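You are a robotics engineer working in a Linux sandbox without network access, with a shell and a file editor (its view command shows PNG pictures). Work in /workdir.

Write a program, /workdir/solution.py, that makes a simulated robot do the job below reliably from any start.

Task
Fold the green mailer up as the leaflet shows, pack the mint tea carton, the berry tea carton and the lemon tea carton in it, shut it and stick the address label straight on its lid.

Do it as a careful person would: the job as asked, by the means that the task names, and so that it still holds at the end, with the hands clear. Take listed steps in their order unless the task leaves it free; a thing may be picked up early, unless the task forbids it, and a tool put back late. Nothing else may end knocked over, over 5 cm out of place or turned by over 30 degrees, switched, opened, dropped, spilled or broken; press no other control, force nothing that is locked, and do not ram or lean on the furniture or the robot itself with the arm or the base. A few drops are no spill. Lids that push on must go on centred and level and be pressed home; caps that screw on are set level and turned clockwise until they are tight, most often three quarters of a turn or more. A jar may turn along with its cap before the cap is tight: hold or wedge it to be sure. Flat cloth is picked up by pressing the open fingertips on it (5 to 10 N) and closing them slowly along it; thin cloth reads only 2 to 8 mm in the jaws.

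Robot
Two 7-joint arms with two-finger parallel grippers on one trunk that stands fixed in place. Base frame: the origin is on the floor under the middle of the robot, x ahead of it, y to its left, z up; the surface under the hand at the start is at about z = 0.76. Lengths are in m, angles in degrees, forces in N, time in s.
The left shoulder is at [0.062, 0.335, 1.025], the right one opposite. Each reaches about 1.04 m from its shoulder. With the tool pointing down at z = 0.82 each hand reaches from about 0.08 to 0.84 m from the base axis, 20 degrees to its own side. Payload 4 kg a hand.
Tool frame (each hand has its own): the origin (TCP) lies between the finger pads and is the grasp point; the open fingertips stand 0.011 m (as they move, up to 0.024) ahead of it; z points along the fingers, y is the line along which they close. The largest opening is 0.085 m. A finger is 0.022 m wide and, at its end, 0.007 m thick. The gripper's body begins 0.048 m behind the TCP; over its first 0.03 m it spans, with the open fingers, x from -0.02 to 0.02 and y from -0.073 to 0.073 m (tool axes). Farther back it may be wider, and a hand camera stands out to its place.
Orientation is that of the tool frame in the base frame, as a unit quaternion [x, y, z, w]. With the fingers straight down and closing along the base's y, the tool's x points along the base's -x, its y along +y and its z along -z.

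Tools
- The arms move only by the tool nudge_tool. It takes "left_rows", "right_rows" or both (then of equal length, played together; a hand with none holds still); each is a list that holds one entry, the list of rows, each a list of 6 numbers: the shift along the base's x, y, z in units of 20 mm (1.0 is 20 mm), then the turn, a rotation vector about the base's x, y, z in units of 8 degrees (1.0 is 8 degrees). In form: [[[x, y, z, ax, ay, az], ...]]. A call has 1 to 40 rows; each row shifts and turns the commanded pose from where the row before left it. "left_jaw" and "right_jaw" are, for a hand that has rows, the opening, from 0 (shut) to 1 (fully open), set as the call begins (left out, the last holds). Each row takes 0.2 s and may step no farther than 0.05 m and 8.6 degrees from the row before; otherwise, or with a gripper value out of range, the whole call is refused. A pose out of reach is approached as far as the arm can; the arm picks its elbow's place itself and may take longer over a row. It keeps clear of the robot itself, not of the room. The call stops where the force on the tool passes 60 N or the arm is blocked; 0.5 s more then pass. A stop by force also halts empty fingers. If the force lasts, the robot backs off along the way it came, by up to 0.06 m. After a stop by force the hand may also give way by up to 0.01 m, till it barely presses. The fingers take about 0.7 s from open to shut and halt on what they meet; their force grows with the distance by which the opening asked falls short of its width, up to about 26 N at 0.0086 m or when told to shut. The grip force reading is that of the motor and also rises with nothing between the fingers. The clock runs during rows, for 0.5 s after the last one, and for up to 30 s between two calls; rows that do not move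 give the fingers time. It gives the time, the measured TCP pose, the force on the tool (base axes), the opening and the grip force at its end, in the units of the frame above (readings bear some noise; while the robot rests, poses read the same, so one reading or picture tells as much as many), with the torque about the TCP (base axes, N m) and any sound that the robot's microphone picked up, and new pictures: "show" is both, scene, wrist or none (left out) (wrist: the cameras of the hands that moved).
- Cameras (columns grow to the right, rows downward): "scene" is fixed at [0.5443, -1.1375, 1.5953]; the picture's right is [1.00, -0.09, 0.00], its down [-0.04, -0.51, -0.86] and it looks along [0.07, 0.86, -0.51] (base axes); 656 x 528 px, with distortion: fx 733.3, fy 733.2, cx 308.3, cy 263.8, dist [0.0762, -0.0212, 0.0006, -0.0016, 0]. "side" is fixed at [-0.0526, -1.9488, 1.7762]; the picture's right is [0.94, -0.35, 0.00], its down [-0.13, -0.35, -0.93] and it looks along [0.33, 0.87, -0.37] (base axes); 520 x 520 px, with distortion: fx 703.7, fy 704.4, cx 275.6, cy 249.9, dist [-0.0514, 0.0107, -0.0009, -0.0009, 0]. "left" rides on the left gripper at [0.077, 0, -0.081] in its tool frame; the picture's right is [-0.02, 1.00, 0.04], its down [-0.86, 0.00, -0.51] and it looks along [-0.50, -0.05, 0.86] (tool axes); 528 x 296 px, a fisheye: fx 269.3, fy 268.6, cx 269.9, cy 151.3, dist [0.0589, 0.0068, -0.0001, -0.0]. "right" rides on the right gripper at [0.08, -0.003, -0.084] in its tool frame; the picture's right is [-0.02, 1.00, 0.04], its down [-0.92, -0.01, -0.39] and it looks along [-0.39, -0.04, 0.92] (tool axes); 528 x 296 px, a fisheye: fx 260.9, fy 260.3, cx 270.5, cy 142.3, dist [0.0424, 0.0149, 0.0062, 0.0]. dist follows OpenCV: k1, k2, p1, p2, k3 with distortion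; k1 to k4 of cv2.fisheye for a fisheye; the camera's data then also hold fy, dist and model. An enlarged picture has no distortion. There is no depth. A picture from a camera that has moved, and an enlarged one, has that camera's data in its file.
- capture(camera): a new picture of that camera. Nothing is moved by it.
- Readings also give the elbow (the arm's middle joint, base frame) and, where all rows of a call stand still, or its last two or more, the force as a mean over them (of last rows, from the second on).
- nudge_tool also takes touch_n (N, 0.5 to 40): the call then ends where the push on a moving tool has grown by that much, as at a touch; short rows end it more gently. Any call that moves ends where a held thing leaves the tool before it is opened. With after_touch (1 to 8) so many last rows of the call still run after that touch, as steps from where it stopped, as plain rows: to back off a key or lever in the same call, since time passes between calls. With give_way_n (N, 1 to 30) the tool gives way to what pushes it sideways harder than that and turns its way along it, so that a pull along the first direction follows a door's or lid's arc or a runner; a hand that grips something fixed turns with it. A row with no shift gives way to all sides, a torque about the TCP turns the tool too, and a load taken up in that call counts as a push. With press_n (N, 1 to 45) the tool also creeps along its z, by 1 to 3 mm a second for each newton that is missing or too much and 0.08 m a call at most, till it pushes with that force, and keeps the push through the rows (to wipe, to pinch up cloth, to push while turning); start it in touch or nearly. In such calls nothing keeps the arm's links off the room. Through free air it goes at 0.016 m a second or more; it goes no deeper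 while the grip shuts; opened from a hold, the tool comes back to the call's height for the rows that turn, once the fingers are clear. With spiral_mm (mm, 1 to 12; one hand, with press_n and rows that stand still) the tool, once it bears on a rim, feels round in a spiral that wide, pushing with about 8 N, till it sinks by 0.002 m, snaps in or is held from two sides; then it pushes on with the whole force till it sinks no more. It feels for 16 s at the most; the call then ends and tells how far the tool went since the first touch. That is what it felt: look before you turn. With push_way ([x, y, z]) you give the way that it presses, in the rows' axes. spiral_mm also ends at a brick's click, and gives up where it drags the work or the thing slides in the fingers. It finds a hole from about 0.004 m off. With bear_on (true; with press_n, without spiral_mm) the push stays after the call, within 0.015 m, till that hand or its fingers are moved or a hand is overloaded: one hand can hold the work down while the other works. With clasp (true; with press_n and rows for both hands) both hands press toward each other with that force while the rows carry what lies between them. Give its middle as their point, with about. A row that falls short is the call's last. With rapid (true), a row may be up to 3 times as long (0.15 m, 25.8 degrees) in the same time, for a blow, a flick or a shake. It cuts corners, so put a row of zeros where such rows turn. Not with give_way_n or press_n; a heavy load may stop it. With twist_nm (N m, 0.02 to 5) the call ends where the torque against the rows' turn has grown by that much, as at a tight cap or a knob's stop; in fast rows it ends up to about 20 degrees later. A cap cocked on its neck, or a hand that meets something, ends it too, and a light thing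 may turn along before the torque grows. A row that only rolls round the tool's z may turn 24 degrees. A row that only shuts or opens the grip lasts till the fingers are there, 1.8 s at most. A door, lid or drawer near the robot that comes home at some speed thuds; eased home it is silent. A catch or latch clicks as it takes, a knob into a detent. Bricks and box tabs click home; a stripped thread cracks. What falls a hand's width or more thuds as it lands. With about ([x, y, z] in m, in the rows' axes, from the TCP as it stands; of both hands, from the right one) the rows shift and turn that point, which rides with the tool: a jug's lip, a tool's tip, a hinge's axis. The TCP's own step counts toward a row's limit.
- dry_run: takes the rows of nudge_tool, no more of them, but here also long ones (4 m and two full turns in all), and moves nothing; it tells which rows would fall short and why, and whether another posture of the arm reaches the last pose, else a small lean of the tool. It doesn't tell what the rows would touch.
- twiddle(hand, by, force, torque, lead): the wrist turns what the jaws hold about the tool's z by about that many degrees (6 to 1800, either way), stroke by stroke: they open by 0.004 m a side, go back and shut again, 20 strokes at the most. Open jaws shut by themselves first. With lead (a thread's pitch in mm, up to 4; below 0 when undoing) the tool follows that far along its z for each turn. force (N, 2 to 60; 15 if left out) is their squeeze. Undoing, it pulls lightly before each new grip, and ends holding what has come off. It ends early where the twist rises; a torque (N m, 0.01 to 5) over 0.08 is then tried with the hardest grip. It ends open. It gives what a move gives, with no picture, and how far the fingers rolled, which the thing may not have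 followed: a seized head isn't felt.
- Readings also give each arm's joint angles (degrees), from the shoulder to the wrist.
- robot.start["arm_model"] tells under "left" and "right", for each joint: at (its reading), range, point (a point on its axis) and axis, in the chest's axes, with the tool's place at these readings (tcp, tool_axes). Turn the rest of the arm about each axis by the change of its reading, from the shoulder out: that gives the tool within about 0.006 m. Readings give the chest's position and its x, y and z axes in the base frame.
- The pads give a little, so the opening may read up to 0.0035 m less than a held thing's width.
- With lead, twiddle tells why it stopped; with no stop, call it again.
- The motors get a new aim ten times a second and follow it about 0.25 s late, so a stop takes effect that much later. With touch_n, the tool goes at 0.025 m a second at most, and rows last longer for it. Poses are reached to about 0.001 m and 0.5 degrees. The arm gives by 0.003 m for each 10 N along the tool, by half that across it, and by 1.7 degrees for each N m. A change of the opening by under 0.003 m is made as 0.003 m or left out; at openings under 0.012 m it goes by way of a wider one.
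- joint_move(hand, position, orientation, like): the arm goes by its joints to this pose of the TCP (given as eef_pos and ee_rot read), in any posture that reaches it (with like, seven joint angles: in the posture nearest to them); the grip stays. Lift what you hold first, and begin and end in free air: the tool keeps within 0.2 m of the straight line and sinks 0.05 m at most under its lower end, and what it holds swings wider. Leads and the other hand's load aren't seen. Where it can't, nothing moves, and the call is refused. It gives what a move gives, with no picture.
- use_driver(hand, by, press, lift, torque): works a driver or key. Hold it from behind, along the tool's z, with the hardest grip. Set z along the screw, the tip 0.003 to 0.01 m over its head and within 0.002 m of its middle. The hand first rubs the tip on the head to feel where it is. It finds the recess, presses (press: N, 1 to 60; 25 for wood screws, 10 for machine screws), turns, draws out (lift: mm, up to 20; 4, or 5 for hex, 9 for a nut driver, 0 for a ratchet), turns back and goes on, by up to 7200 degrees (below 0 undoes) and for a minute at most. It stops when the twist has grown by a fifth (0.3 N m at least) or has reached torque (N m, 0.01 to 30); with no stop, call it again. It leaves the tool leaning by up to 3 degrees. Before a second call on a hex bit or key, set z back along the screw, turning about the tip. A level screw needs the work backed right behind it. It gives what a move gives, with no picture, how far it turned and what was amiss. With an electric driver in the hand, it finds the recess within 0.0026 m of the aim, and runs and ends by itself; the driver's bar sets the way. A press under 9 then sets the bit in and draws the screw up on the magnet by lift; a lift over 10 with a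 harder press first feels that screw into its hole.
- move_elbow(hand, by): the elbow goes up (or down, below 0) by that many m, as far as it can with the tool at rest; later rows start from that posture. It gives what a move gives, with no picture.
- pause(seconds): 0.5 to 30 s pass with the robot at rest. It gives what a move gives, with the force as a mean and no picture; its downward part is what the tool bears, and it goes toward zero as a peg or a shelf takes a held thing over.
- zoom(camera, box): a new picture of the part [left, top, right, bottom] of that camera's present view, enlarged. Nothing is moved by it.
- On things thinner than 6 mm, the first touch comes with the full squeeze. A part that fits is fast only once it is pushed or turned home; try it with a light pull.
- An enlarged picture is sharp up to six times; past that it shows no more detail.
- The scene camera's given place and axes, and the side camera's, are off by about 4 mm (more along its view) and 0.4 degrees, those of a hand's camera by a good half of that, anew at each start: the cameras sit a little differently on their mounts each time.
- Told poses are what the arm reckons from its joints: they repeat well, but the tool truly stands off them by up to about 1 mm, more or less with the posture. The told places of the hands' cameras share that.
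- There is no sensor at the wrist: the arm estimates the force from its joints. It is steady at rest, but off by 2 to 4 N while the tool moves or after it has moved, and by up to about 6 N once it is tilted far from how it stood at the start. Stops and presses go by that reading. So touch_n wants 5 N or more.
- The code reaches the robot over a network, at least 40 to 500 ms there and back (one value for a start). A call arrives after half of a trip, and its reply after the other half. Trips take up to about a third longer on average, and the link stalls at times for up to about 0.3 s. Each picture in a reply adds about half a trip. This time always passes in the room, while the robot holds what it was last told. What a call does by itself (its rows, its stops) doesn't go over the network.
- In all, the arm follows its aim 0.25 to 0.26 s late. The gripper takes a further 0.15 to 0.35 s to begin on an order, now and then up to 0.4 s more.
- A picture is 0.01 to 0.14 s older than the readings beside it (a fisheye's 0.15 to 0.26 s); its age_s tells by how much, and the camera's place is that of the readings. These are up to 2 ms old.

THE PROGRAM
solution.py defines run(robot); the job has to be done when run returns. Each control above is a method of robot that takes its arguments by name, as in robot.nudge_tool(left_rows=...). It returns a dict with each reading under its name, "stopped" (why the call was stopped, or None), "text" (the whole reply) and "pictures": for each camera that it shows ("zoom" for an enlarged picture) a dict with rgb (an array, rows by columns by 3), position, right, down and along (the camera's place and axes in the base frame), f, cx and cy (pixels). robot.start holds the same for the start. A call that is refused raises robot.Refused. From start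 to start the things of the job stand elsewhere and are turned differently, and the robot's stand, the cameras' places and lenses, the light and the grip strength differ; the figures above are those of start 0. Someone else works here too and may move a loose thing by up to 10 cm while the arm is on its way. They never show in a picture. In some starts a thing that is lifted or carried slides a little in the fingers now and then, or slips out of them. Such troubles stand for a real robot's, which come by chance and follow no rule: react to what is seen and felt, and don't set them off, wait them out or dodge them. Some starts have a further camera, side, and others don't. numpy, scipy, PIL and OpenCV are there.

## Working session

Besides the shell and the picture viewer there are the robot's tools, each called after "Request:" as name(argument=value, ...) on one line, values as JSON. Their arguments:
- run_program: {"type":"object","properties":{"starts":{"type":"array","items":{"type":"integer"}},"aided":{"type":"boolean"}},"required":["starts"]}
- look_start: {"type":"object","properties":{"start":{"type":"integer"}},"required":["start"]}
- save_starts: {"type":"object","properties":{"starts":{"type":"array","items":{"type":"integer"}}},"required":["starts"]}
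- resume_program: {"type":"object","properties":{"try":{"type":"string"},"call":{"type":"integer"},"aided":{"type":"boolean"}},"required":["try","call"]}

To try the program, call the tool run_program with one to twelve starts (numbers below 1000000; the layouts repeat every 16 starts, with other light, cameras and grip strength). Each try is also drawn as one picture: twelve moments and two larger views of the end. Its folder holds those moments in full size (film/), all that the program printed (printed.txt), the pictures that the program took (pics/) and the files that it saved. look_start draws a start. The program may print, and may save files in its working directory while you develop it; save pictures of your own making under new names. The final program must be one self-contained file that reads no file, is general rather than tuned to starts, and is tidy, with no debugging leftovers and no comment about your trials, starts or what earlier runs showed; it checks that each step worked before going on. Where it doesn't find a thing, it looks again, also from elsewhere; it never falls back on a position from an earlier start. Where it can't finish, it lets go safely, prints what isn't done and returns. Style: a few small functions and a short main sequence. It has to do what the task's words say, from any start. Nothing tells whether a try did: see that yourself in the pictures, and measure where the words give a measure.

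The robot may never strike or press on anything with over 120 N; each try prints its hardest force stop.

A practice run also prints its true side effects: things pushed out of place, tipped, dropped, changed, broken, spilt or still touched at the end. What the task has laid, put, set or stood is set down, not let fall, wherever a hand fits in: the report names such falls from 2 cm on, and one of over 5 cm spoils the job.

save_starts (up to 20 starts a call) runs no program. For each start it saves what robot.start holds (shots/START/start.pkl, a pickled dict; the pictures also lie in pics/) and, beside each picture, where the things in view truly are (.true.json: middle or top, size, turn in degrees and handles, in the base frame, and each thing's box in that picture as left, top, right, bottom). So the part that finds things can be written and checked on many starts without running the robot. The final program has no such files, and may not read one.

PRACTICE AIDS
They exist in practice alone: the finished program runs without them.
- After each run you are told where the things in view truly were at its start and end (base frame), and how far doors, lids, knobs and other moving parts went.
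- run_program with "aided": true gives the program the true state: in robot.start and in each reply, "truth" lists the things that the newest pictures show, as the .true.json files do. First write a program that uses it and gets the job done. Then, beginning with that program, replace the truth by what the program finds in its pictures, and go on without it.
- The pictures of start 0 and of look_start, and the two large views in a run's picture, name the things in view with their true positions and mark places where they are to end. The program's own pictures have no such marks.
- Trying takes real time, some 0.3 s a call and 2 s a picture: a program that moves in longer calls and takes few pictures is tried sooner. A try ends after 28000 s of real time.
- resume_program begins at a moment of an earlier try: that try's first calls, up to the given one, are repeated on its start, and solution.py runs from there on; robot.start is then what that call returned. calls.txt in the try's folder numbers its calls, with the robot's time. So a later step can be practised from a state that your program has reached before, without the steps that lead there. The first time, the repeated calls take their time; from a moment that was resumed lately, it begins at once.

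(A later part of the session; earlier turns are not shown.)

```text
truly, at the end (base frame, m): green mailer middle [0.576, 0.003, 0.755], turned -91.0 degrees; mint tea carton middle [0.583, 0.002, 0.765], turned 0.0 degrees; green mailer inside top [0.58, 0.003, 0.757], turned -91.0 degrees; berry tea carton middle [0.581, 0.002, 0.783], turned 0.0 degrees; lemon tea carton middle [0.578, 0.002, 0.8], turned 178.0 degrees; address label middle [0.576, -0.015, 0.823], turned -91.0 degrees; green mailer right wall top middle [0.575, -0.082, 0.824], turned to 85.8 degrees (shut 90.0, open 0.0); green mailer left wall top middle [0.577, 0.089, 0.824], turned to 85.0 degrees (shut 90.0, open 0.0); green mailer right lid wing middle [0.577, -0.074, 0.796], turned to 88.2 degrees (shut 90.0, open 0.0); green mailer right outer wall middle [0.575, -0.085, 0.79], turned to 89.6 degrees (shut 90.0, open 0.0); green mailer left lid wing middle [0.579, 0.081, 0.796], turned to 89.1 degrees (shut 90.0, open 0.0); green mailer right inner wall middle [0.575, -0.079, 0.79], turned to 94.4 degrees (shut 90.0, open 0.0); green mailer right front ear middle [0.545, -0.081, 0.788], turned to 89.5 degrees (shut 90.0, open 0.0); green mailer left outer wall middle [0.577, 0.092, 0.79], turned to 89.6 degrees (shut 90.0, open 0.0); green mailer left front ear middle [0.547, 0.089, 0.788], turned to 89.5 degrees (shut 90.0, open 0.0); green mailer left inner wall middle [0.577, 0.085, 0.79], turned to 94.4 degrees (shut 90.0, open 0.0)
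truly, parts that move: green mailer right front ear turns from 90 (shut) to 0 (open) degrees: -0 at the start, -15.8 to 151 on the way, 89.5 at the end; green mailer front wall turns from 90 (shut) to 0 (open) degrees: 0 at the start, 0 to 142.2 on the way, 89.3 at the end; green mailer right outer wall turns from 90 (shut) to 0 (open) degrees: -0 at the start, -0 to 89.7 on the way, 89.6 at the end; green mailer right wall top turns from 90 (shut) to 0 (open) degrees: 0 at the start, 0 to 98 on the way, 85.8 at the end; green mailer right inner wall turns from 90 (shut) to 0 (open) degrees: 0 at the start, 0 to 100.5 on the way, 94.4 at the end; green mailer left inner wall turns from 90 (shut) to 0 (open) degrees: 0 at the start, 0 to 107.8 on the way, 94.4 at the end; green mailer right back ear turns from 90 (shut) to 0 (open) degrees: 0 at the start, -7 to 152.5 on the way, 89.5 at the end; green mailer left outer wall turns from 90 (shut) to 0 (open) degrees: -0 at the start, -0 to 90.3 on the way, 89.6 at the end
The mailer is folded, packed, shut and labelled.

start 30015: the program ran to its end; ended at 1006 s after 425 calls; force stops 0; side effects: none; picture: runs/077_start30015/film.png
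truly, at the start (base frame, m): green mailer middle [0.549, 0.053, 0.762], turned -131.0 degrees; mint tea carton middle [0.605, 0.314, 0.777], turned 72.0 degrees; green mailer inside top [0.552, 0.051, 0.764], turned -131.0 degrees; berry tea carton middle [0.517, 0.301, 0.777], turned -119.0 degrees; lemon tea carton middle [0.678, 0.322, 0.777], turned 71.0 degrees; address label middle [0.449, -0.286, 0.836], turned -108.0 degrees; green mailer right back ear middle [0.542, -0.086, 0.762], turned to 0.0 degrees (shut 90.0, open 0.0); green mailer right lid wing middle [0.613, -0.138, 0.762], turned to 0.0 degrees (shut 90.0, open 0.0); green mailer right wall top middle [0.444, -0.067, 0.762], turned to 0.0 degrees (shut 90.0, open 0.0); label feeder middle [0.495, -0.301, 0.798], turned -108.0 degrees; green mailer right inner wall middle [0.419, -0.095, 0.762], turned to 0.0 degrees (shut 90.0, open 0.0); green mailer right outer wall middle [0.468, -0.039, 0.762], turned to -0.0 degrees (shut 90.0, open 0.0); green mailer back wall middle [0.615, -0.005, 0.762], turned to -0.0 degrees (shut 90.0, open 0.0); green mailer lid middle [0.68, -0.062, 0.762], turned to -0.0 degrees (shut 90.0, open 0.0); green mailer right front ear middle [0.412, 0.028, 0.762], turned to -0.0 degrees (shut 90.0, open 0.0); green mailer tuck flap middle [0.742, -0.116, 0.762], turned to -0.0 degrees (shut 90.0, open 0.0)
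truly, at the end (base frame, m): green mailer middle [0.576, 0.002, 0.762], turned -90.0 degrees; mint tea carton middle [0.581, 0.003, 0.772], turned 0.0 degrees; green mailer inside top [0.58, 0.002, 0.764], turned -90.0 degrees; berry tea carton middle [0.581, 0.003, 0.788], turned 180.0 degrees; lemon tea carton middle [0.578, 0.004, 0.803], turned -1.0 degrees; address label middle [0.577, -0.019, 0.83], turned -92.0 degrees; green mailer left wall top middle [0.577, 0.087, 0.831], turned to 84.0 degrees (shut 90.0, open 0.0); green mailer right wall top middle [0.576, -0.083, 0.831], turned to 84.2 degrees (shut 90.0, open 0.0); green mailer left lid wing middle [0.578, 0.079, 0.803], turned to 89.1 degrees (shut 90.0, open 0.0); green mailer left outer wall middle [0.577, 0.09, 0.797], turned to 89.6 degrees (shut 90.0, open 0.0); green mailer left front ear middle [0.546, 0.087, 0.795], turned to 89.5 degrees (shut 90.0, open 0.0); green mailer left inner wall middle [0.577, 0.083, 0.798], turned to 95.4 degrees (shut 90.0, open 0.0); green mailer right lid wing middle [0.578, -0.076, 0.803], turned to 88.5 degrees (shut 90.0, open 0.0); green mailer right outer wall middle [0.576, -0.087, 0.797], turned to 89.6 degrees (shut 90.0, open 0.0); green mailer right inner wall middle [0.576, -0.08, 0.798], turned to 95.7 degrees (shut 90.0, open 0.0); green mailer right front ear middle [0.546, -0.083, 0.795], turned to 89.5 degrees (shut 90.0, open 0.0)
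truly, parts that move: green mailer right back ear turns from 90 (shut) to 0 (open) degrees: 0 at the start, -7.5 to 154.3 on the way, 89.5 at the end; green mailer right lid wing turns from 90 (shut) to 0 (open) degrees: 0 at the start, -1.4 to 94.5 on the way, 88.5 at the end; green mailer right wall top turns from 90 (shut) to 0 (open) degrees: 0 at the start, 0 to 98 on the way, 84.2 at the end; green mailer right inner wall turns from 90 (shut) to 0 (open) degrees: 0 at the start, 0 to 105.8 on the way, 95.7 at the end; green mailer right outer wall turns from 90 (shut) to 0 (open) degrees: -0 at the start, -0 to 90 on the way, 89.6 at the end; green mailer back wall turns from 90 (shut) to 0 (open) degrees: -0 at the start, -0 to 138.7 on the way, 91 at the end; green mailer lid turns from 90 (shut) to 0 (open) degrees: -0 at the start, -50.6 to 91.5 on the way, 91.5 at the end; green mailer right front ear turns from 90 (shut) to 0 (open) degrees: -0 at the start, -18.1 to 148.3 on the way, 89.5 at the end
The mailer is folded, packed, shut and labelled.

start 30005: the program ran to its end; ended at 973 s after 418 calls; force stops 0; side effects: none; picture: runs/077_start30005/film.png
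truly, at the start (base frame, m): green mailer middle [0.551, 0.02, 0.77], turned -120.0 degrees; mint tea carton middle [0.57, 0.39, 0.784], turned 27.0 degrees; green mailer inside top [0.555, 0.018, 0.771], turned -120.0 degrees; berry tea carton middle [0.658, 0.421, 0.784], turned -57.0 degrees; lemon tea carton middle [0.492, 0.357, 0.784], turned -70.0 degrees; address label middle [0.539, -0.262, 0.843], turned -123.0 degrees; green mailer right wall top middle [0.471, -0.118, 0.77], turned to 0.0 degrees (shut 90.0, open 0.0); green mailer right inner wall middle [0.452, -0.15, 0.77], turned to 0.0 degrees (shut 90.0, open 0.0); green mailer right outer wall middle [0.49, -0.086, 0.77], turned to -0.0 degrees (shut 90.0, open 0.0); green mailer right front ear middle [0.422, -0.031, 0.77], turned to -0.0 degrees (shut 90.0, open 0.0); green mailer right back ear middle [0.571, -0.118, 0.77], turned to 0.0 degrees (shut 90.0, open 0.0); green mailer front wall middle [0.475, 0.064, 0.77], turned to 0.0 degrees (shut 90.0, open 0.0); label feeder middle [0.58, -0.288, 0.806], turned -123.0 degrees; green mailer back wall middle [0.627, -0.025, 0.77], turned to -0.0 degrees (shut 90.0, open 0.0); green mailer right lid wing middle [0.65, -0.156, 0.77], turned to 0.0 degrees (shut 90.0, open 0.0); green mailer left front ear middle [0.531, 0.157, 0.77], turned to -0.0 degrees (shut 90.0, open 0.0)
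truly, at the end (base frame, m): green mailer middle [0.574, 0.001, 0.77], turned -90.0 degrees; mint tea carton middle [0.583, 0.001, 0.78], turned 0.0 degrees; green mailer inside top [0.578, 0.001, 0.771], turned -90.0 degrees; berry tea carton middle [0.58, 0.002, 0.798], turned -179.0 degrees; lemon tea carton middle [0.576, 0.002, 0.815], turned -179.0 degrees; address label middle [0.574, -0.019, 0.837], turned -92.0 degrees; green mailer right wall top middle [0.574, -0.084, 0.838], turned to 84.4 degrees (shut 90.0, open 0.0); green mailer left wall top middle [0.574, 0.086, 0.838], turned to 84.2 degrees (shut 90.0, open 0.0); green mailer right lid wing middle [0.575, -0.077, 0.81], turned to 88.1 degrees (shut 90.0, open 0.0); green mailer right outer wall middle [0.573, -0.088, 0.804], turned to 89.7 degrees (shut 90.0, open 0.0); green mailer left lid wing middle [0.576, 0.078, 0.81], turned to 89.1 degrees (shut 90.0, open 0.0); green mailer left outer wall middle [0.574, 0.089, 0.804], turned to 89.6 degrees (shut 90.0, open 0.0); green mailer right inner wall middle [0.574, -0.081, 0.805], turned to 95.9 degrees (shut 90.0, open 0.0); green mailer right front ear middle [0.543, -0.084, 0.802], turned to 89.5 degrees (shut 90.0, open 0.0); green mailer left front ear middle [0.544, 0.086, 0.802], turned to 89.5 degrees (shut 90.0, open 0.0); green mailer left inner wall middle [0.574, 0.082, 0.805], turned to 95.2 degrees (shut 90.0, open 0.0)
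truly, parts that move: green mailer right wall top turns from 90 (shut) to 0 (open) degrees: 0 at the start, 0 to 98.1 on the way, 84.4 at the end; green mailer right inner wall turns from 90 (shut) to 0 (open) degrees: 0 at the start, 0 to 106.7 on the way, 95.9 at the end; green mailer right outer wall turns from 90 (shut) to 0 (open) degrees: -0 at the start, -0 to 89.9 on the way, 89.7 at the end; green mailer right front ear turns from 90 (shut) to 0 (open) degrees: -0 at the start, -18.3 to 149.9 on the way, 89.5 at the end; green mailer right back ear turns from 90 (shut) to 0 (open) degrees: 0 at the start, -5.2 to 153.1 on the way, 89.5 at the end; green mailer front wall turns from 90 (shut) to 0 (open) degrees: 0 at the start, 0 to 143.2 on the way, 89.3 at the end; green mailer back wall turns from 90 (shut) to 0 (open) degrees: -0 at the start, -0 to 137.8 on the way, 91.1 at the end; green mailer right lid wing turns from 90 (shut) to 0 (open) degrees: 0 at the start, -1.1 to 90.9 on the way, 88.1 at the end
The mailer is folded, packed, shut and labelled.

start 30006: the program ran to its end; ended at 177 s after 71 calls; force stops 0; side effects: none; picture: runs/077_start30006/film.png
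truly, at the start (base frame, m): green mailer middle [0.579, -0.112, 0.765], turned -135.0 degrees; mint tea carton middle [0.566, 0.239, 0.779], turned 5.0 degrees; green mailer inside top [0.582, -0.115, 0.766], turned -135.0 degrees; berry tea carton middle [0.557, 0.324, 0.779], turned -170.0 degrees; lemon tea carton middle [0.589, 0.159, 0.779], turned -149.0 degrees; address label middle [0.543, -0.449, 0.838], turned -77.0 degrees; green mailer right wall top middle [0.467, -0.226, 0.765], turned to 0.0 degrees (shut 90.0, open 0.0); green mailer right front ear middle [0.441, -0.129, 0.765], turned to -0.0 degrees (shut 90.0, open 0.0); green mailer right inner wall middle [0.441, -0.252, 0.765], turned to 0.0 degrees (shut 90.0, open 0.0); green mailer right outer wall middle [0.493, -0.199, 0.765], turned to -0.0 degrees (shut 90.0, open 0.0); tea carton board middle [0.578, 0.234, 0.767], turned 7.0 degrees; green mailer right back ear middle [0.565, -0.25, 0.765], turned to 0.0 degrees (shut 90.0, open 0.0); green mailer front wall middle [0.517, -0.05, 0.765], turned to 0.0 degrees (shut 90.0, open 0.0); green mailer left front ear middle [0.594, 0.027, 0.765], turned to -0.0 degrees (shut 90.0, open 0.0); green mailer back wall middle [0.642, -0.174, 0.765], turned to -0.0 degrees (shut 90.0, open 0.0); green mailer right lid wing middle [0.632, -0.307, 0.765], turned to 0.0 degrees (shut 90.0, open 0.0)
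truly, at the end (base frame, m): green mailer middle [0.486, -0.108, 0.765], turned -93.0 degrees; mint tea carton middle [0.55, 0.254, 0.779], turned -4.0 degrees; green mailer inside top [0.49, -0.109, 0.766], turned -93.0 degrees; berry tea carton middle [0.554, 0.338, 0.779], turned -178.0 degrees; lemon tea carton middle [0.562, 0.171, 0.779], turned -158.0 degrees; address label middle [0.543, -0.449, 0.838], turned -77.0 degrees; green mailer left front ear middle [0.429, 0.003, 0.796], turned to -5.6 degrees (shut 90.0, open 0.0); green mailer front wall middle [0.426, -0.106, 0.798], turned to 80.5 degrees (shut 90.0, open 0.0); green mailer right front ear middle [0.419, -0.214, 0.796], turned to -5.6 degrees (shut 90.0, open 0.0); green mailer left outer wall middle [0.491, 0.014, 0.765], turned to 0.3 degrees (shut 90.0, open 0.0); green mailer left wall top middle [0.493, 0.051, 0.765], turned to 1.0 degrees (shut 90.0, open 0.0); green mailer right inner wall middle [0.477, -0.305, 0.766], turned to 0.8 degrees (shut 90.0, open 0.0); green mailer right wall top middle [0.479, -0.268, 0.765], turned to 0.7 degrees (shut 90.0, open 0.0); green mailer right outer wall middle [0.48, -0.231, 0.765], turned to 0.0 degrees (shut 90.0, open 0.0); green mailer left inner wall middle [0.495, 0.088, 0.766], turned to 1.1 degrees (shut 90.0, open 0.0); green mailer right back ear middle [0.567, -0.221, 0.765], turned to 1.3 degrees (shut 90.0, open 0.0)
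truly, parts that move: green mailer right wall top turns from 90 (shut) to 0 (open) degrees: 0 at the start, 0 to 0.7 on the way, 0.7 at the end; green mailer right front ear turns from 90 (shut) to 0 (open) degrees: -0 at the start, -17.8 to 0.1 on the way, -5.6 at the end; green mailer right inner wall turns from 90 (shut) to 0 (open) degrees: 0 at the start, 0 to 0.8 on the way, 0.8 at the end; green mailer right outer wall turns from 90 (shut) to 0 (open) degrees: -0 at the start, -0 to -0 on the way, 0 at the end; green mailer right back ear turns from 90 (shut) to 0 (open) degrees: 0 at the start, 0 to 1.3 on the way, 1.3 at the end; green mailer front wall turns from 90 (shut) to 0 (open) degrees: 0 at the start, 0 to 143 on the way, 80.5 at the end; green mailer left front ear turns from 90 (shut) to 0 (open) degrees: -0 at the start, -17.8 to 0.1 on the way, -5.6 at the end; green mailer back wall turns from 90 (shut) to 0 (open) degrees: -0 at the start, -0 to -0 on the way, -0 at the end
Stopped because a hand could not get where it had to. Not done: fold mailer, pack cartons, shut mailer, stick label

start 30008: the program ran to its end; ended at 1094 s after 411 calls; force stops 0; side effects: none; picture: runs/077_start30008/film.png
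truly, at the start (base frame, m): green mailer middle [0.482, 0.087, 0.763], turned -123.0 degrees; mint tea carton middle [0.355, 0.358, 0.779], turned 136.0 degrees; green mailer inside top [0.485, 0.085, 0.764], turned -123.0 degrees; berry tea carton middle [0.413, 0.391, 0.779], turned 123.0 degrees; lemon tea carton middle [0.5, 0.378, 0.779], turned 114.0 degrees; address label middle [0.445, -0.289, 0.837], turned -76.0 degrees; tea carton board middle [0.429, 0.377, 0.766], turned -75.0 degrees; green mailer right wall top middle [0.396, -0.047, 0.763], turned to 0.0 degrees (shut 90.0, open 0.0); green mailer right inner wall middle [0.376, -0.078, 0.763], turned to 0.0 degrees (shut 90.0, open 0.0); green mailer right outer wall middle [0.416, -0.016, 0.763], turned to -0.0 degrees (shut 90.0, open 0.0); green mailer right front ear middle [0.35, 0.042, 0.763], turned to -0.0 degrees (shut 90.0, open 0.0); green mailer right back ear middle [0.496, -0.051, 0.763], turned to 0.0 degrees (shut 90.0, open 0.0); water jug middle [0.613, 0.638, 0.866], turned 112.0 degrees; green mailer left front ear middle [0.467, 0.226, 0.763], turned to -0.0 degrees (shut 90.0, open 0.0); green mailer left inner wall middle [0.588, 0.253, 0.763], turned to 0.0 degrees (shut 90.0, open 0.0); green mailer front wall middle [0.408, 0.134, 0.763], turned to 0.0 degrees (shut 90.0, open 0.0)
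truly, at the end (base frame, m): green mailer middle [0.58, 0.001, 0.763], turned -91.0 degrees; mint tea carton middle [0.584, 0.0, 0.773], turned -1.0 degrees; green mailer inside top [0.584, 0.001, 0.764], turned -91.0 degrees; berry tea carton middle [0.582, 0.001, 0.792], turned -1.0 degrees; lemon tea carton middle [0.577, 0.002, 0.81], turned -2.0 degrees; address label middle [0.581, -0.02, 0.83], turned -91.0 degrees; green mailer left wall top middle [0.581, 0.086, 0.831], turned to 84.5 degrees (shut 90.0, open 0.0); green mailer right wall top middle [0.579, -0.084, 0.831], turned to 85.7 degrees (shut 90.0, open 0.0); green mailer left lid wing middle [0.583, 0.078, 0.804], turned to 89.1 degrees (shut 90.0, open 0.0); green mailer right lid wing middle [0.581, -0.077, 0.803], turned to 88.1 degrees (shut 90.0, open 0.0); green mailer left outer wall middle [0.581, 0.09, 0.797], turned to 89.6 degrees (shut 90.0, open 0.0); green mailer right outer wall middle [0.579, -0.087, 0.797], turned to 89.7 degrees (shut 90.0, open 0.0); green mailer left front ear middle [0.551, 0.087, 0.796], turned to 89.5 degrees (shut 90.0, open 0.0); green mailer left inner wall middle [0.581, 0.082, 0.798], turned to 94.9 degrees (shut 90.0, open 0.0); green mailer right inner wall middle [0.579, -0.081, 0.798], turned to 94.7 degrees (shut 90.0, open 0.0); green mailer right front ear middle [0.549, -0.084, 0.796], turned to 89.5 degrees (shut 90.0, open 0.0)
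truly, parts that move: green mailer right wall top turns from 90 (shut) to 0 (open) degrees: 0 at the start, 0 to 98 on the way, 85.7 at the end; green mailer right inner wall turns from 90 (shut) to 0 (open) degrees: 0 at the start, 0 to 105.6 on the way, 94.7 at the end; green mailer right outer wall turns from 90 (shut) to 0 (open) degrees: -0 at the start, -0 to 90 on the way, 89.7 at the end; green mailer right front ear turns from 90 (shut) to 0 (open) degrees: -0 at the start, -13.8 to 150.5 on the way, 89.5 at the end; green mailer right back ear turns from 90 (shut) to 0 (open) degrees: 0 at the start, -7 to 153.4 on the way, 89.5 at the end; green mailer left front ear turns from 90 (shut) to 0 (open) degrees: -0 at the start, -13.8 to 151.3 on the way, 89.5 at the end; green mailer left inner wall turns from 90 (shut) to 0 (open) degrees: 0 at the start, 0 to 109.5 on the way, 94.9 at the end; green mailer front wall turns from 90 (shut) to 0 (open) degrees: 0 at the start, 0 to 141.7 on the way, 89.3 at the end
The mailer is folded, packed, shut and labelled.
```

```bash
cd /workdir && sed -n 420,900p solution.py
```

```text
    """The best rough match of a shape, shifted by up to `reach` and turned by any of `turns` from a guess."""
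    middle, best = guess[:3, 3], (-np.inf, guess)
    shadows = {(view, angle): [view.cast(face, middle[2])[:, :2] - middle[:2] for face in faces(guess @ turn(Z, angle))]
               for view in views for angle in turns}
    half = int(min(max(np.abs(face).max() for shadow in shadows.values() for face in shadow), 320) / cell) + 5
    grid = level_grid(middle, half * cell + reach, cell)
    seen = {view: sample(colour(view.rgb) - 0.35, view.pixels(grid), 0) for view in views}
    for angle in turns:
        shapes = {view: paint([face / cell + half for face in shadows[view, angle]], (2 * half + 1,) * 2) for view in views}
        shapes = {view: 2 * shape - cv2.dilate(shape, np.ones((9, 9))) for view, shape in shapes.items()}
        _, score, _, (column, row) = cv2.minMaxLoc(sum(cv2.matchTemplate(seen[view], shapes[view], cv2.TM_CCORR) for view in views))
        if score > best[0]:
            best = score, shift(column * cell - reach, row * cell - reach, 0) @ guess @ turn(Z, angle)
    return best[1]


def sharpen(view, places, normals):
    """Moves points near an edge to where the colour is halfway between those on its two sides."""
    for _ in range(2 if len(places) else 0):
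        colours = sample(view.rgb, places[:, None] + normals[:, None] * np.linspace(-2.5, 2.5, 11)[:, None])
        colours = colours - colours[:, -1:]
        share = (colours * colours[:, :1]).sum(axis=2) / ((colours[:, :1] ** 2).sum(axis=2) + 1e-9)
        places = places + normals * np.nan_to_num(np.clip(share, 0, 1).mean(axis=1) - 0.5)[:, None] * 5.5
    return places


def match_edges(view, colour, faces, reach):
    """Pairs points on a shape's silhouette with the nearest edges of a colour.

    Returns the points' indices, their normals, the edges' offsets along these and how many points were in plain sight."""
    mask, outlines = colour(view.rgb), [view.pixels(face) for face in faces]
    normals = []
    for outline in outlines:
        along = (np.roll(outline, -1, 0) - np.roll(outline, 1, 0)) * np.sign(cv2.contourArea(outline.astype(np.float32), True))
        normals.append(along[:, ::-1] * [1, -1] / (np.linalg.norm(along, axis=1, keepdims=True) + 1e-9))
    points, normals = np.vstack(outlines), np.vstack(normals)
    across = lambda image, offsets: sample(image, points[:, None] + normals[:, None] * np.reshape(offsets, (-1, 1)))
    ground = ~mask & ~dark(view.rgb) if colour is green else ~mask
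    rim = (across(paint(outlines, mask.shape), [2, 4]).sum(axis=1) < 0.3) & (across(mask | ground, [-3, 3, 4]) > 0.5).all(axis=1)
    offsets = np.arange(-reach - 1, reach + 2)
    inside = across(mask, offsets) > 0.5
    beyond = ~inside & (across(ground, offsets + 2) > 0.5)
    edges = inside[:, :-3] & inside[:, 1:-2] & beyond[:, 2:-1] & beyond[:, 3:]
    index = np.flatnonzero(rim & edges.any(axis=1))
    step = 1 + np.argmin(np.where(edges[index], np.abs(offsets[1:-2] + 0.5), np.inf), axis=1)
    places = points[index] + normals[index] * (offsets[step, None] + 0.5)
    return index, normals[index], (sharpen(view, places, normals[index]) * normals[index]).sum(axis=1), rim.sum()


def refine(views, colour, faces, start, spread, reaches=(14, 8, 4, 3)):
    """Fits the values that `faces` takes to the edges seen; returns them and the share of the silhouette that agrees."""
    values = start = np.array(start, float)

    def gaps(values):
        points = np.vstack(faces(values))
        places = [view.pixels(points[match[0]]) for view, match in zip(views, matches)]
        return np.concatenate([(place * match[1]).sum(axis=1) - match[2] for place, match in zip(places, matches)])

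    for reach in reaches:
        matches = [match_edges(view, colour, faces(values), reach) for view in views]
        now = gaps(values)
        slopes = np.column_stack([(gaps(values + nudge) - now) / 0.01 for nudge in np.diag(spread) * 0.01])
        change = np.zeros(len(values))
        for _ in range(8):
            weighted = slopes.T / (1 + ((now + slopes @ change) * 4 / reach) ** 2)
            change = -np.linalg.solve(weighted @ slopes + 2 * np.eye(len(values)), weighted @ now + 2 * (values - start) / spread)
        values = values + change * spread
    return values, np.sum(np.abs(gaps(values)) < 2) / max(sum(match[3] for match in matches), 20)


def placed(x, y, z, yaw):
    return shift(x, y, z) @ turn(Z, yaw)


def place_of(pose):
    return np.r_[pose[:3, 3], bearing(pose[:, 0])]


def find_blank(views, cameras):
    """Finds the flat mailer, which also shows how the cameras sit on the hands and how they render colours."""
    def faces(values):
        cameras[LEFT].error, cameras[RIGHT].error = values[4:10], values[10:]
        return mailer_faces(placed(*values[:4]))

    rough = search(views, green, mailer_faces, shift(540, 0, 760), range(0, 360, 6), 300, 6)
    spread = [20, 20, 15, 10] + [2, 2, 3, 0.25, 0.25, 0.25] * 2
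    values, agreement = refine(views, green, faces, np.r_[place_of(rough), np.zeros(12)], spread, (14, 8, 5, 3, 3))
    if agreement < 0.7:
        return None
    for camera in cameras.values():
        shade = np.median(np.vstack([view.raw[green(view.raw)] for view in views if view.camera is camera]), axis=0)
        camera.gains = np.float32([0.68, 1, 0.79] * (shade[1] / shade))
    return placed(*values[:4])


def block_faces(pose, length, width, height):
    """The top and the sides of a block whose top's middle is at the pose."""
    top = np.array([(-1, -1, 0), (1, -1, 0), (1, 1, 0), (-1, 1, 0)]) * (length / 2, width / 2, 0)
    sides = [(a, b, b - height * Z, a - height * Z) for a, b in zip(top, np.roll(top, 1, axis=0)) if height]
    share = np.linspace(0, 1, 12, endpoint=False)[:, None]
    return [apply(pose, np.vstack([a + (b - a) * share for a, b in zip(face, np.roll(face, -1, axis=0))])) for face in [top] + sides]


def find_block(views, colour, size, guess, reach, slack):
    """Finds a level block; `slack` tells how unsure its top's height and its size are. Returns its pose, size and agreement."""
    rough = search(views, colour, lambda pose: block_faces(pose, *size), guess, range(-90, 90, 10), reach, 3)
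    faces = lambda values: block_faces(placed(*values[:4]), *values[4:], size[2])
    values, agreement = refine(views, colour, faces, [*place_of(rough), *size[:2]], [10, 10, slack[0], 10, slack[1], slack[1]], (10, 6, 3, 3))
    return placed(*values[:4]), values[4:], agreement


def clearance_map(views, pose):
    """A function that tells how far points lie from the cartons and the dark things beside the flat mailer."""
    cell, blank = 4, mailer_faces(pose)
    grid = level_grid(pose[:3, 3], 520, cell)
    cells = lambda points: (points - grid[0, 0])[:, :2] / cell
    free = cv2.dilate(paint(map(cells, blank), grid.shape), np.ones((5, 5))) > 0
    free |= grid[..., 0] < np.vstack(blank)[:, 0].min() + 40
    for view in views:
        light = sample(view.rgb[..., 1], view.pixels(grid))
        free |= light > 0.7 * np.nanpercentile(light, 75)
    for colour in CARTONS.values():
        carton, _, agreement = find_block(views[::2], colour, CARTON_PANEL, shift(pose[:3, 3] + (0, 330, 24)), 180, (2, 3))
        free &= agreement * paint(map(cells, block_faces(carton, 100, 70, 0)), grid.shape) < 0.5
    free = cv2.morphologyEx(cv2.morphologyEx(np.uint8(free), cv2.MORPH_CLOSE, np.ones((3, 3))), cv2.MORPH_OPEN, np.ones((25, 25)))
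    distance = cell * (cv2.distanceTransform(free, cv2.DIST_L2, 5) - cv2.distanceTransform(1 - free, cv2.DIST_L2, 5))
    return lambda points: sample(distance, cells(points)[None], 0).min()


# Handling the mailer

class Mailer:
    """What is known of the mailer: its pose, the angles of its creases and the room around it."""

    def __init__(self):
        self.pose, self.angles = placed(540, 0, 760, -90), dict.fromkeys(PANELS, 0)
        self.home = self.clearance = None

    @property
    def table(self):
        return self.pose[2, 3]

    def place(self, x=WORK_X):
        """A pose square to the robot, in the lane where the mailer is worked on."""
        return placed(x, self.home[1], self.table, -90)

    def squeeze(self, pose, margin=18, more=()):
        """The cost of a pose in which the blank, or `more` points that go with it, come close to other things."""
        return 10 * max(0, margin - self.clearance(apply(pose, np.vstack([*OUTLINES.values(), *more]))))

    def fit(self, views, guess, shape):
        """Fits the pose, and the angles that `shape` gives a guess for, to the views."""
        bent = lambda values: self.angles | dict(zip(shape, values[4:]))
        faces = lambda values: mailer_faces(placed(*values[:4]), bent(values))
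        values, agreement = refine(views, green, faces, [*place_of(guess), *shape.values()], [10, 10, 0.01, 5] + [10] * len(shape))
        return agreement, placed(*values[:4]), bent(values)

    def locate(self, views, shapes=({},)):
        """Measures the mailer anew; `shapes` holds the crease angles that it may have by now."""
        guess, loose = self.pose, {name: self.angles[name] for name in LOOSE if 3 < abs(self.angles[name]) != 90}
        for _ in range(2):
            agreement, pose, angles = max((self.fit(views, guess, loose | shape) for shape in shapes), key=lambda fit: fit[0])
            if agreement > 0.6:
                self.pose, self.angles = pose, angles
                return True
            guess = search(views, green, lambda pose: mailer_faces(pose, self.angles | shapes[0]), guess, range(-30, 31, 6), 132)
        return False


def both(paths, **options):
    return arms.move_both({hand: [box.pose @ pose for pose in path] for hand, path in paths.items()}, **options)


def go(hand, path, **options):
    """Moves a hand along poses given in the mailer's frame."""
    return both({hand: path}, **options)


def travel(hand, pose, height=130, **options):
    arms.travel({hand: box.pose @ pose}, box.table + height, **options)


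def local(hand):
    return np.linalg.inv(box.pose) @ arms.pose(hand)


def rise(hand, distance=60, **options):
    return arms.move(hand, [shift(0, 0, distance) @ arms.pose(hand)], **options)


def press(hand, force, bear_on=True):
    """Presses straight down; the slant of the push makes up for the way the arm gives."""
    way = unit(0.35 * unit((shoulder(hand) - arms.pose(hand)[:3, 3]) * (1, 1, 0)) - Z)
    arms.move(hand, [arms.pose(hand)] * 8, press_n=force, push_way=way.tolist(), bear_on=bear_on)
    back = -arms.pose(hand)[:3, :3].T @ way
    opening, offsets = arms.exits.get(hand, (None, [20 * back]))
    arms.exits[hand] = opening, [0.68 * force * back + offset for offset in [0, *offsets]]


def pinch(hand, thickness=3):
    width = arms.grip(hand, 0)
    if abs(width - thickness) > 1.7:
        raise Unfinished("the fingers missed the card")


def take(hand, grip, opening=45, way=((0, 0, -60),), thickness=3):
    """Pinches the card; the hand comes in, and later leaves, by the `way` (in the tool's frame)."""
    path = [grip @ shift(offset) for offset in reversed(way)] + [grip]
    travel(hand, path[0], height=205, jaw=opening)
    arms.exits[hand] = opening, way
    if go(hand, path, stride=5, touch_n=14):
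        raise Unfinished("the fingers ran into the card")
    pinch(hand, thickness)


def let_go(*hands):
    """Ends the hands' grips or presses; each hand goes back the way it came."""
    for hand in hands:
        opening, way = arms.exits.pop(hand, (None, ()))
        if opening:
            arms.grip(hand, opening)
        path = [arms.pose(hand) @ shift(offset) for offset in way]
        arms.move(hand, path)
        if path and apart(path[-1], arms.pose(hand)) > 5:
            arms.move(hand, path[-1:])


def look_from(poses):
    try:
        arms.travel(poses, box.table + 215, jaw=85)
    except Unfinished:
        if any(local(hand)[2, 3] < 180 for hand in poses):
            raise
    for hand, pose in poses.items():
        arms.settle(hand, pose)
    return arms.look(*poses)


def lookout(hand, ahead=-20):
    return tool(box.pose[:3, 3] + (ahead, -hand * 165, 215), leaning(-hand * Y, 20), -hand * Y)


def find_mailer(*shapes):
    """Takes the hands off the mailer and looks at it, from other places too if need be."""
    let_go(*reversed(list(arms.exits)))
    for ahead in (-20, -80, 50):
        if box.locate(look_from({hand: lookout(hand, ahead) for hand in NAME}), shapes or ({},)):
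            return
    raise Unfinished("the mailer was not seen in the shape that it should have by now")


def persist(step, *arguments, tries=3):
    """Repeats a step until its own checks pass."""
    for left in reversed(range(tries)):
        try:
            return step(*arguments)
        except Unfinished:
            if not left:
                raise


def fold(step, hand, shape, tries=4):
    """Repeats a folding step until it goes through and the creases are seen to stay near their angles in `shape`."""
    for _ in range(tries):
        trouble = None
        try:
            step(hand)
        except Unfinished as error:
            trouble = error
        stages = np.linspace(list(shape.values()), [box.angles[name] for name in shape], 3 if shape else 1)
        find_mailer(*(dict(zip(shape, stage)) for stage in stages))
        if not trouble and all(box.angles[name] > angle - 15 for name, angle in shape.items() if angle > 0):
            return
    raise trouble or Unfinished("a crease sprang back")


# Laying the flat mailer square

def surveys():
    """Yields sets of views of the whole table, each from other places."""
    for x, y in ((530, 0), (470, 60), (590, -60)):
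        views = []
        for side, camera in ((135, Y), (200, -Y)):
            views += look_from({hand: tool((x, y - hand * side, 1020), -Z, hand * camera) for hand in NAME})
        yield views


def survey_blank():
    """Finds the flat mailer and the free room around it."""
    for views in surveys():
        pose = find_blank(views, arms.cameras)
        if pose is not None:
            box.pose, box.clearance = pose, clearance_map(views, pose)
            return
    raise Unfinished("the flat mailer was not found")


def feel_table(hand, place):
    """Touches the flat card to learn the table's height."""
    pose = tool(place, -Z, hand * box.pose[1, :3])
    travel(hand, shift(0, 0, 16) @ pose, jaw=0)
    if not go(hand, [shift(0, 0, -12) @ pose], stride=1, touch_n=6):
        raise Unfinished("the table was not felt")
    box.pose[2, 3] = apply(arms.pose(hand), (0, 0, TIP))[2] - 3


def choose_home():
    """Where the blank has room to lie square to the robot, and the right hand has room beside it."""
    aisle = [(225, v, 0) for v in range(-55, 180, 6)]
    nearest = max(485, np.vstack(mailer_faces(box.pose))[:, 0].min() + 75)
    cost = lambda x, y: sum(box.squeeze(placed(ahead, y, 0, -90), 25, aisle) for ahead in (x, WORK_X)) + 4 * x + abs(y)
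    return min((cost(x, y), x, y) for x in nearest + np.array([0, 12, 24]) for y in box.pose[1, 3] + np.arange(-120, 121, 2))[1:]


def way_home():
    first, last = (place_of(pose @ shift(HUB)) for pose in (box.pose, box.place(box.home[0])))
    first[3] = wrap(first[3], -90)
    path = [placed(*state) @ shift(-HUB) for state in np.linspace(first, last, int(abs(first[3] + 90) / 15) + 2)[1:]]
    detour = lambda pose: min(range(-60, 61, 6), key=lambda y: box.squeeze(shift(0, y, 0) @ pose) + abs(y))
    return [shift(0, detour(pose), 0) @ pose for pose in path[:-1]] + [path[-1] @ turn(Z, np.clip(-90 - first[3], -4, 4))]


def slide_blank(path):
    """Presses both hands' fingertips on the blank and draws it along the path."""
    midway = turn(Z, wrap(place_of(path[-1])[3] - place_of(box.pose)[3]) / 2) @ box.pose
    across = midway[:3, :3].T @ -Y
    tips = {hand: tool(hand * 96 * across, leaning(hand * across, 8), hand * across) for hand in NAME}
    arms.travel({hand: box.pose @ shift(0, 0, 12) @ tip for hand, tip in tips.items()}, box.table + 130, jaw=0)
    arms.move_both({hand: [pose @ shift(0, 0, -0.5) @ tip for pose in [box.pose] * 3 + path] for hand, tip in tips.items()}, stride=10)
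    box.pose = path[-1]
    both({hand: [shift(0, 0, 30) @ tip] for hand, tip in tips.items()}, loaded=True)


def square_blank():
    """Turns the flat mailer square to the robot."""
    survey_blank()
    box.home = choose_home()
    feel_table(LEFT if box.pose[1, 3] > 0 else RIGHT, (0, 0, 0))
    for _ in range(12):
        find_mailer()
        if np.abs(place_of(np.linalg.inv(box.place(box.home[0])) @ box.pose) / (16, 16, 1, 6)).max() < 1:
            return
        slide_blank(way_home()[:3])
    raise Unfinished("the flat mailer did not follow the fingers")


# Folding

def hold_down(hand):
    pose = tool((0, 35, 6), leaning(hand * X, 28), Y, (0, 6.5 * hand, TIP))
    travel(hand, pose @ shift(0, 0, -30), jaw=0)
    go(hand, [pose])
    press(hand, 43)


def lift_front_edge(hand):
    """Lifts the flat front wall half way, by the friction of a finger's pad on its cut edge."""
    corner = (0, -hand * 42.5, fingertip(85))
    at = lambda angle, radius: tool(apply(turn(-X, angle, FRONT), (hand * 26, -54 - radius, -0.7)), leaning(-Y, 4), -hand * X, corner)
    radius = lambda: np.linalg.norm((apply(local(hand), corner) - FRONT)[1:])
    travel(hand, shift(0, 0, 4) @ at(0, 76), height=45, jaw=85)
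    go(hand, [at(0, 76), at(0, 61)], stride=1.5)
    edge = radius()
    go(hand, [at(angle, edge - 10) for angle in steps(0, 50, 1.3)], loaded=True)
    lifted = radius() > edge - 6
    go(hand, [shift(0, -28, 8) @ local(hand)], loaded=True)
    if not lifted:
        raise Unfinished("the front wall did not come up")


def push_front_wall(hand):
    def at(angle, radius=52):
        place = apply(turn(-X, angle, FRONT), (hand * 25, -54 - radius, 0))
        return tool(place, leaning(-Y, np.interp(angle, [40, 110], [45, 15])), -hand * X, (0, 6.5 * hand, TIP))

    rise(hand, 10, jaw=0)
    travel(hand, at(14, 100), height=55)
    go(hand, [at(13, 80), at(18, 62)] + [at(angle) for angle in steps(30, 120, 10)], stride=10)
    go(hand, [at(angle) for angle in steps(122, 148, 2)], touch_n=15)
    arms.wait(8)
    go(hand, [at(angle) for angle in steps(125, 55, 10)] + [at(55, 95)])


def fold_front_wall(hand):
    hold_down(-hand)
    if box.angles["front"] < 12:
        feel_table(hand, (hand * 30, -70, 0))
        lift_front_edge(hand)
    push_front_wall(hand)


def front_grip(hand, angle=88, lean=40):
    flat = tool((hand * 42, -54 - 55, 1.5), (-hand * sin(lean), cos(lean), 0), -hand * X, (0, 0, 0))
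    return turn(-X, angle, FRONT) @ flat


def take_front(hand, *path):
    """Takes the mailer by its front wall and slides it along the path."""
    if not arms.holding[hand]:
        take(hand, front_grip(hand))
    box.pose = path[-1]
    arms.move(hand, [pose @ front_grip(hand) for pose in path], stride=8)


def lid_grip(hand, wall=90, lid=-35, rise=12):
    flat = tool((hand * (91 - 0.2 * rise), 180 + rise, 1.5), (-hand * cos(rise), -sin(rise), 0), Y, (0, 0, 0))
    return turn(X, wall, BACK) @ turn(X, lid, LID) @ flat


PAST_WING = (-4, 0, -14), (72, 0, -35)


def take_lid(hand, wall, lid):
    """Takes the lid, coming in along its plane so that the wrist stays close, and brings it to these angles."""
    now = box.angles["back"], box.angles["lid"]
    take(hand, lid_grip(hand, *now), 70, PAST_WING)
    go(hand, [lid_grip(hand, *angles) for angles in np.linspace(now, (wall, lid), 8)], stride=8)


def rolled(hand, angle, reach=232):
    """The blank tipped up on the side of `hand`, about the end of its other side."""
    return turn(-hand * Y, angle, (-hand * reach, 0, 0))


def both_grips(hand, roll, sag, wall, lid, front):
    """The poses of one hand on the lid and of the other on the front wall."""
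    return {hand: rolled(hand, roll) @ turn(-X, sag, FRONT) @ lid_grip(hand, wall, lid), -hand: rolled(hand, roll) @ front_grip(-hand, front)}


def bend_back(hand, *states, **options):
    poses = [both_grips(hand, *state) for ends in zip(states, states[1:]) for state in np.linspace(*ends, 13)]
    both({side: [pose[side] for pose in poses] for side in NAME}, **options)


def fold_back_wall(hand):
    """Tips the blank so that `hand` can take the lid, and bends the back wall well past upright."""
    take_front(-hand, box.place(min(box.home[0], WORK_X - 10)))
    states = [(0, 0, box.angles["back"], box.angles["lid"], 88)]
    if both_grips(hand, *states[0])[hand][2, 3] < 80:
        states = [(24, 10.5, *states[0][2:]), (17, 4, 35, -20, 100)]
    tipping = [rolled(hand, angle) @ front_grip(-hand) for angle in steps(0, states[0][0], 3)]
    go(-hand, tipping)
    try:
        take(hand, both_grips(hand, *states[0])[hand], 70, [(0, 0, -70)])
    except Unfinished:
        let_go(hand)
        go(-hand, tipping[::-1], touch_n=10)
        raise
    upright, rest = (0, 0, 115, -35, 80), (0, 0, 85, -35, 88)
    bend_back(hand, *states, (0, 0, 62, -20, 92), upright)
    arms.exits[hand] = 70, PAST_WING
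    bend_back(hand, upright, (0, 0, 150, -62, 72), touch_n=15)
    arms.wait(8)
    bend_back(hand, upright, rest)
    box.pose = box.place()
    both({side: [pose] for side, pose in both_grips(hand, *rest).items()}, stride=8)


def ear_grip(hand, wall, angle):
    way, lean, rise = (-1, -15, 88) if wall == "front" else (1, 29, 72)
    flat = tool((hand * (125.5 - way * 1.5), way * 96, 1.5), (-hand * sin(lean), -way * cos(lean), 0), -way * hand * X)
    return panel_poses({wall: rise, (wall + " ear", hand): angle})[wall + " ear", hand] @ flat


def fold_ears(hand):
    stretch = lambda pose: max(0, wrist_reach(hand, pose @ ear_grip(hand, "back", 153)) - 712)
    places = [shift(x, y, 0) @ box.place() for x in range(-70, 1, 10) for y in range(-30, 31, 5)]
    near = min(places, key=lambda pose: stretch(pose) + box.squeeze(pose, 8) + apart(pose, box.place()) / 10)
    take_front(-hand, box.place(near[0, 3]), near)
    for wall in ("front", "back"):
        if not box.angles[wall + " ear", hand]:
            take(hand, ear_grip(hand, wall, 0), 36)
            go(hand, [ear_grip(hand, wall, angle) for angle in steps(0, 153, 8)])
            arms.wait(6)
            go(hand, [ear_grip(hand, wall, angle) for angle in steps(150, 90, 8)])
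            box.angles[wall + " ear", hand] = 90
            let_go(hand)
    take_front(-hand, box.place(near[0, 3]), box.place())


def side_finger(hand, u, z, lean, opening=0):
```

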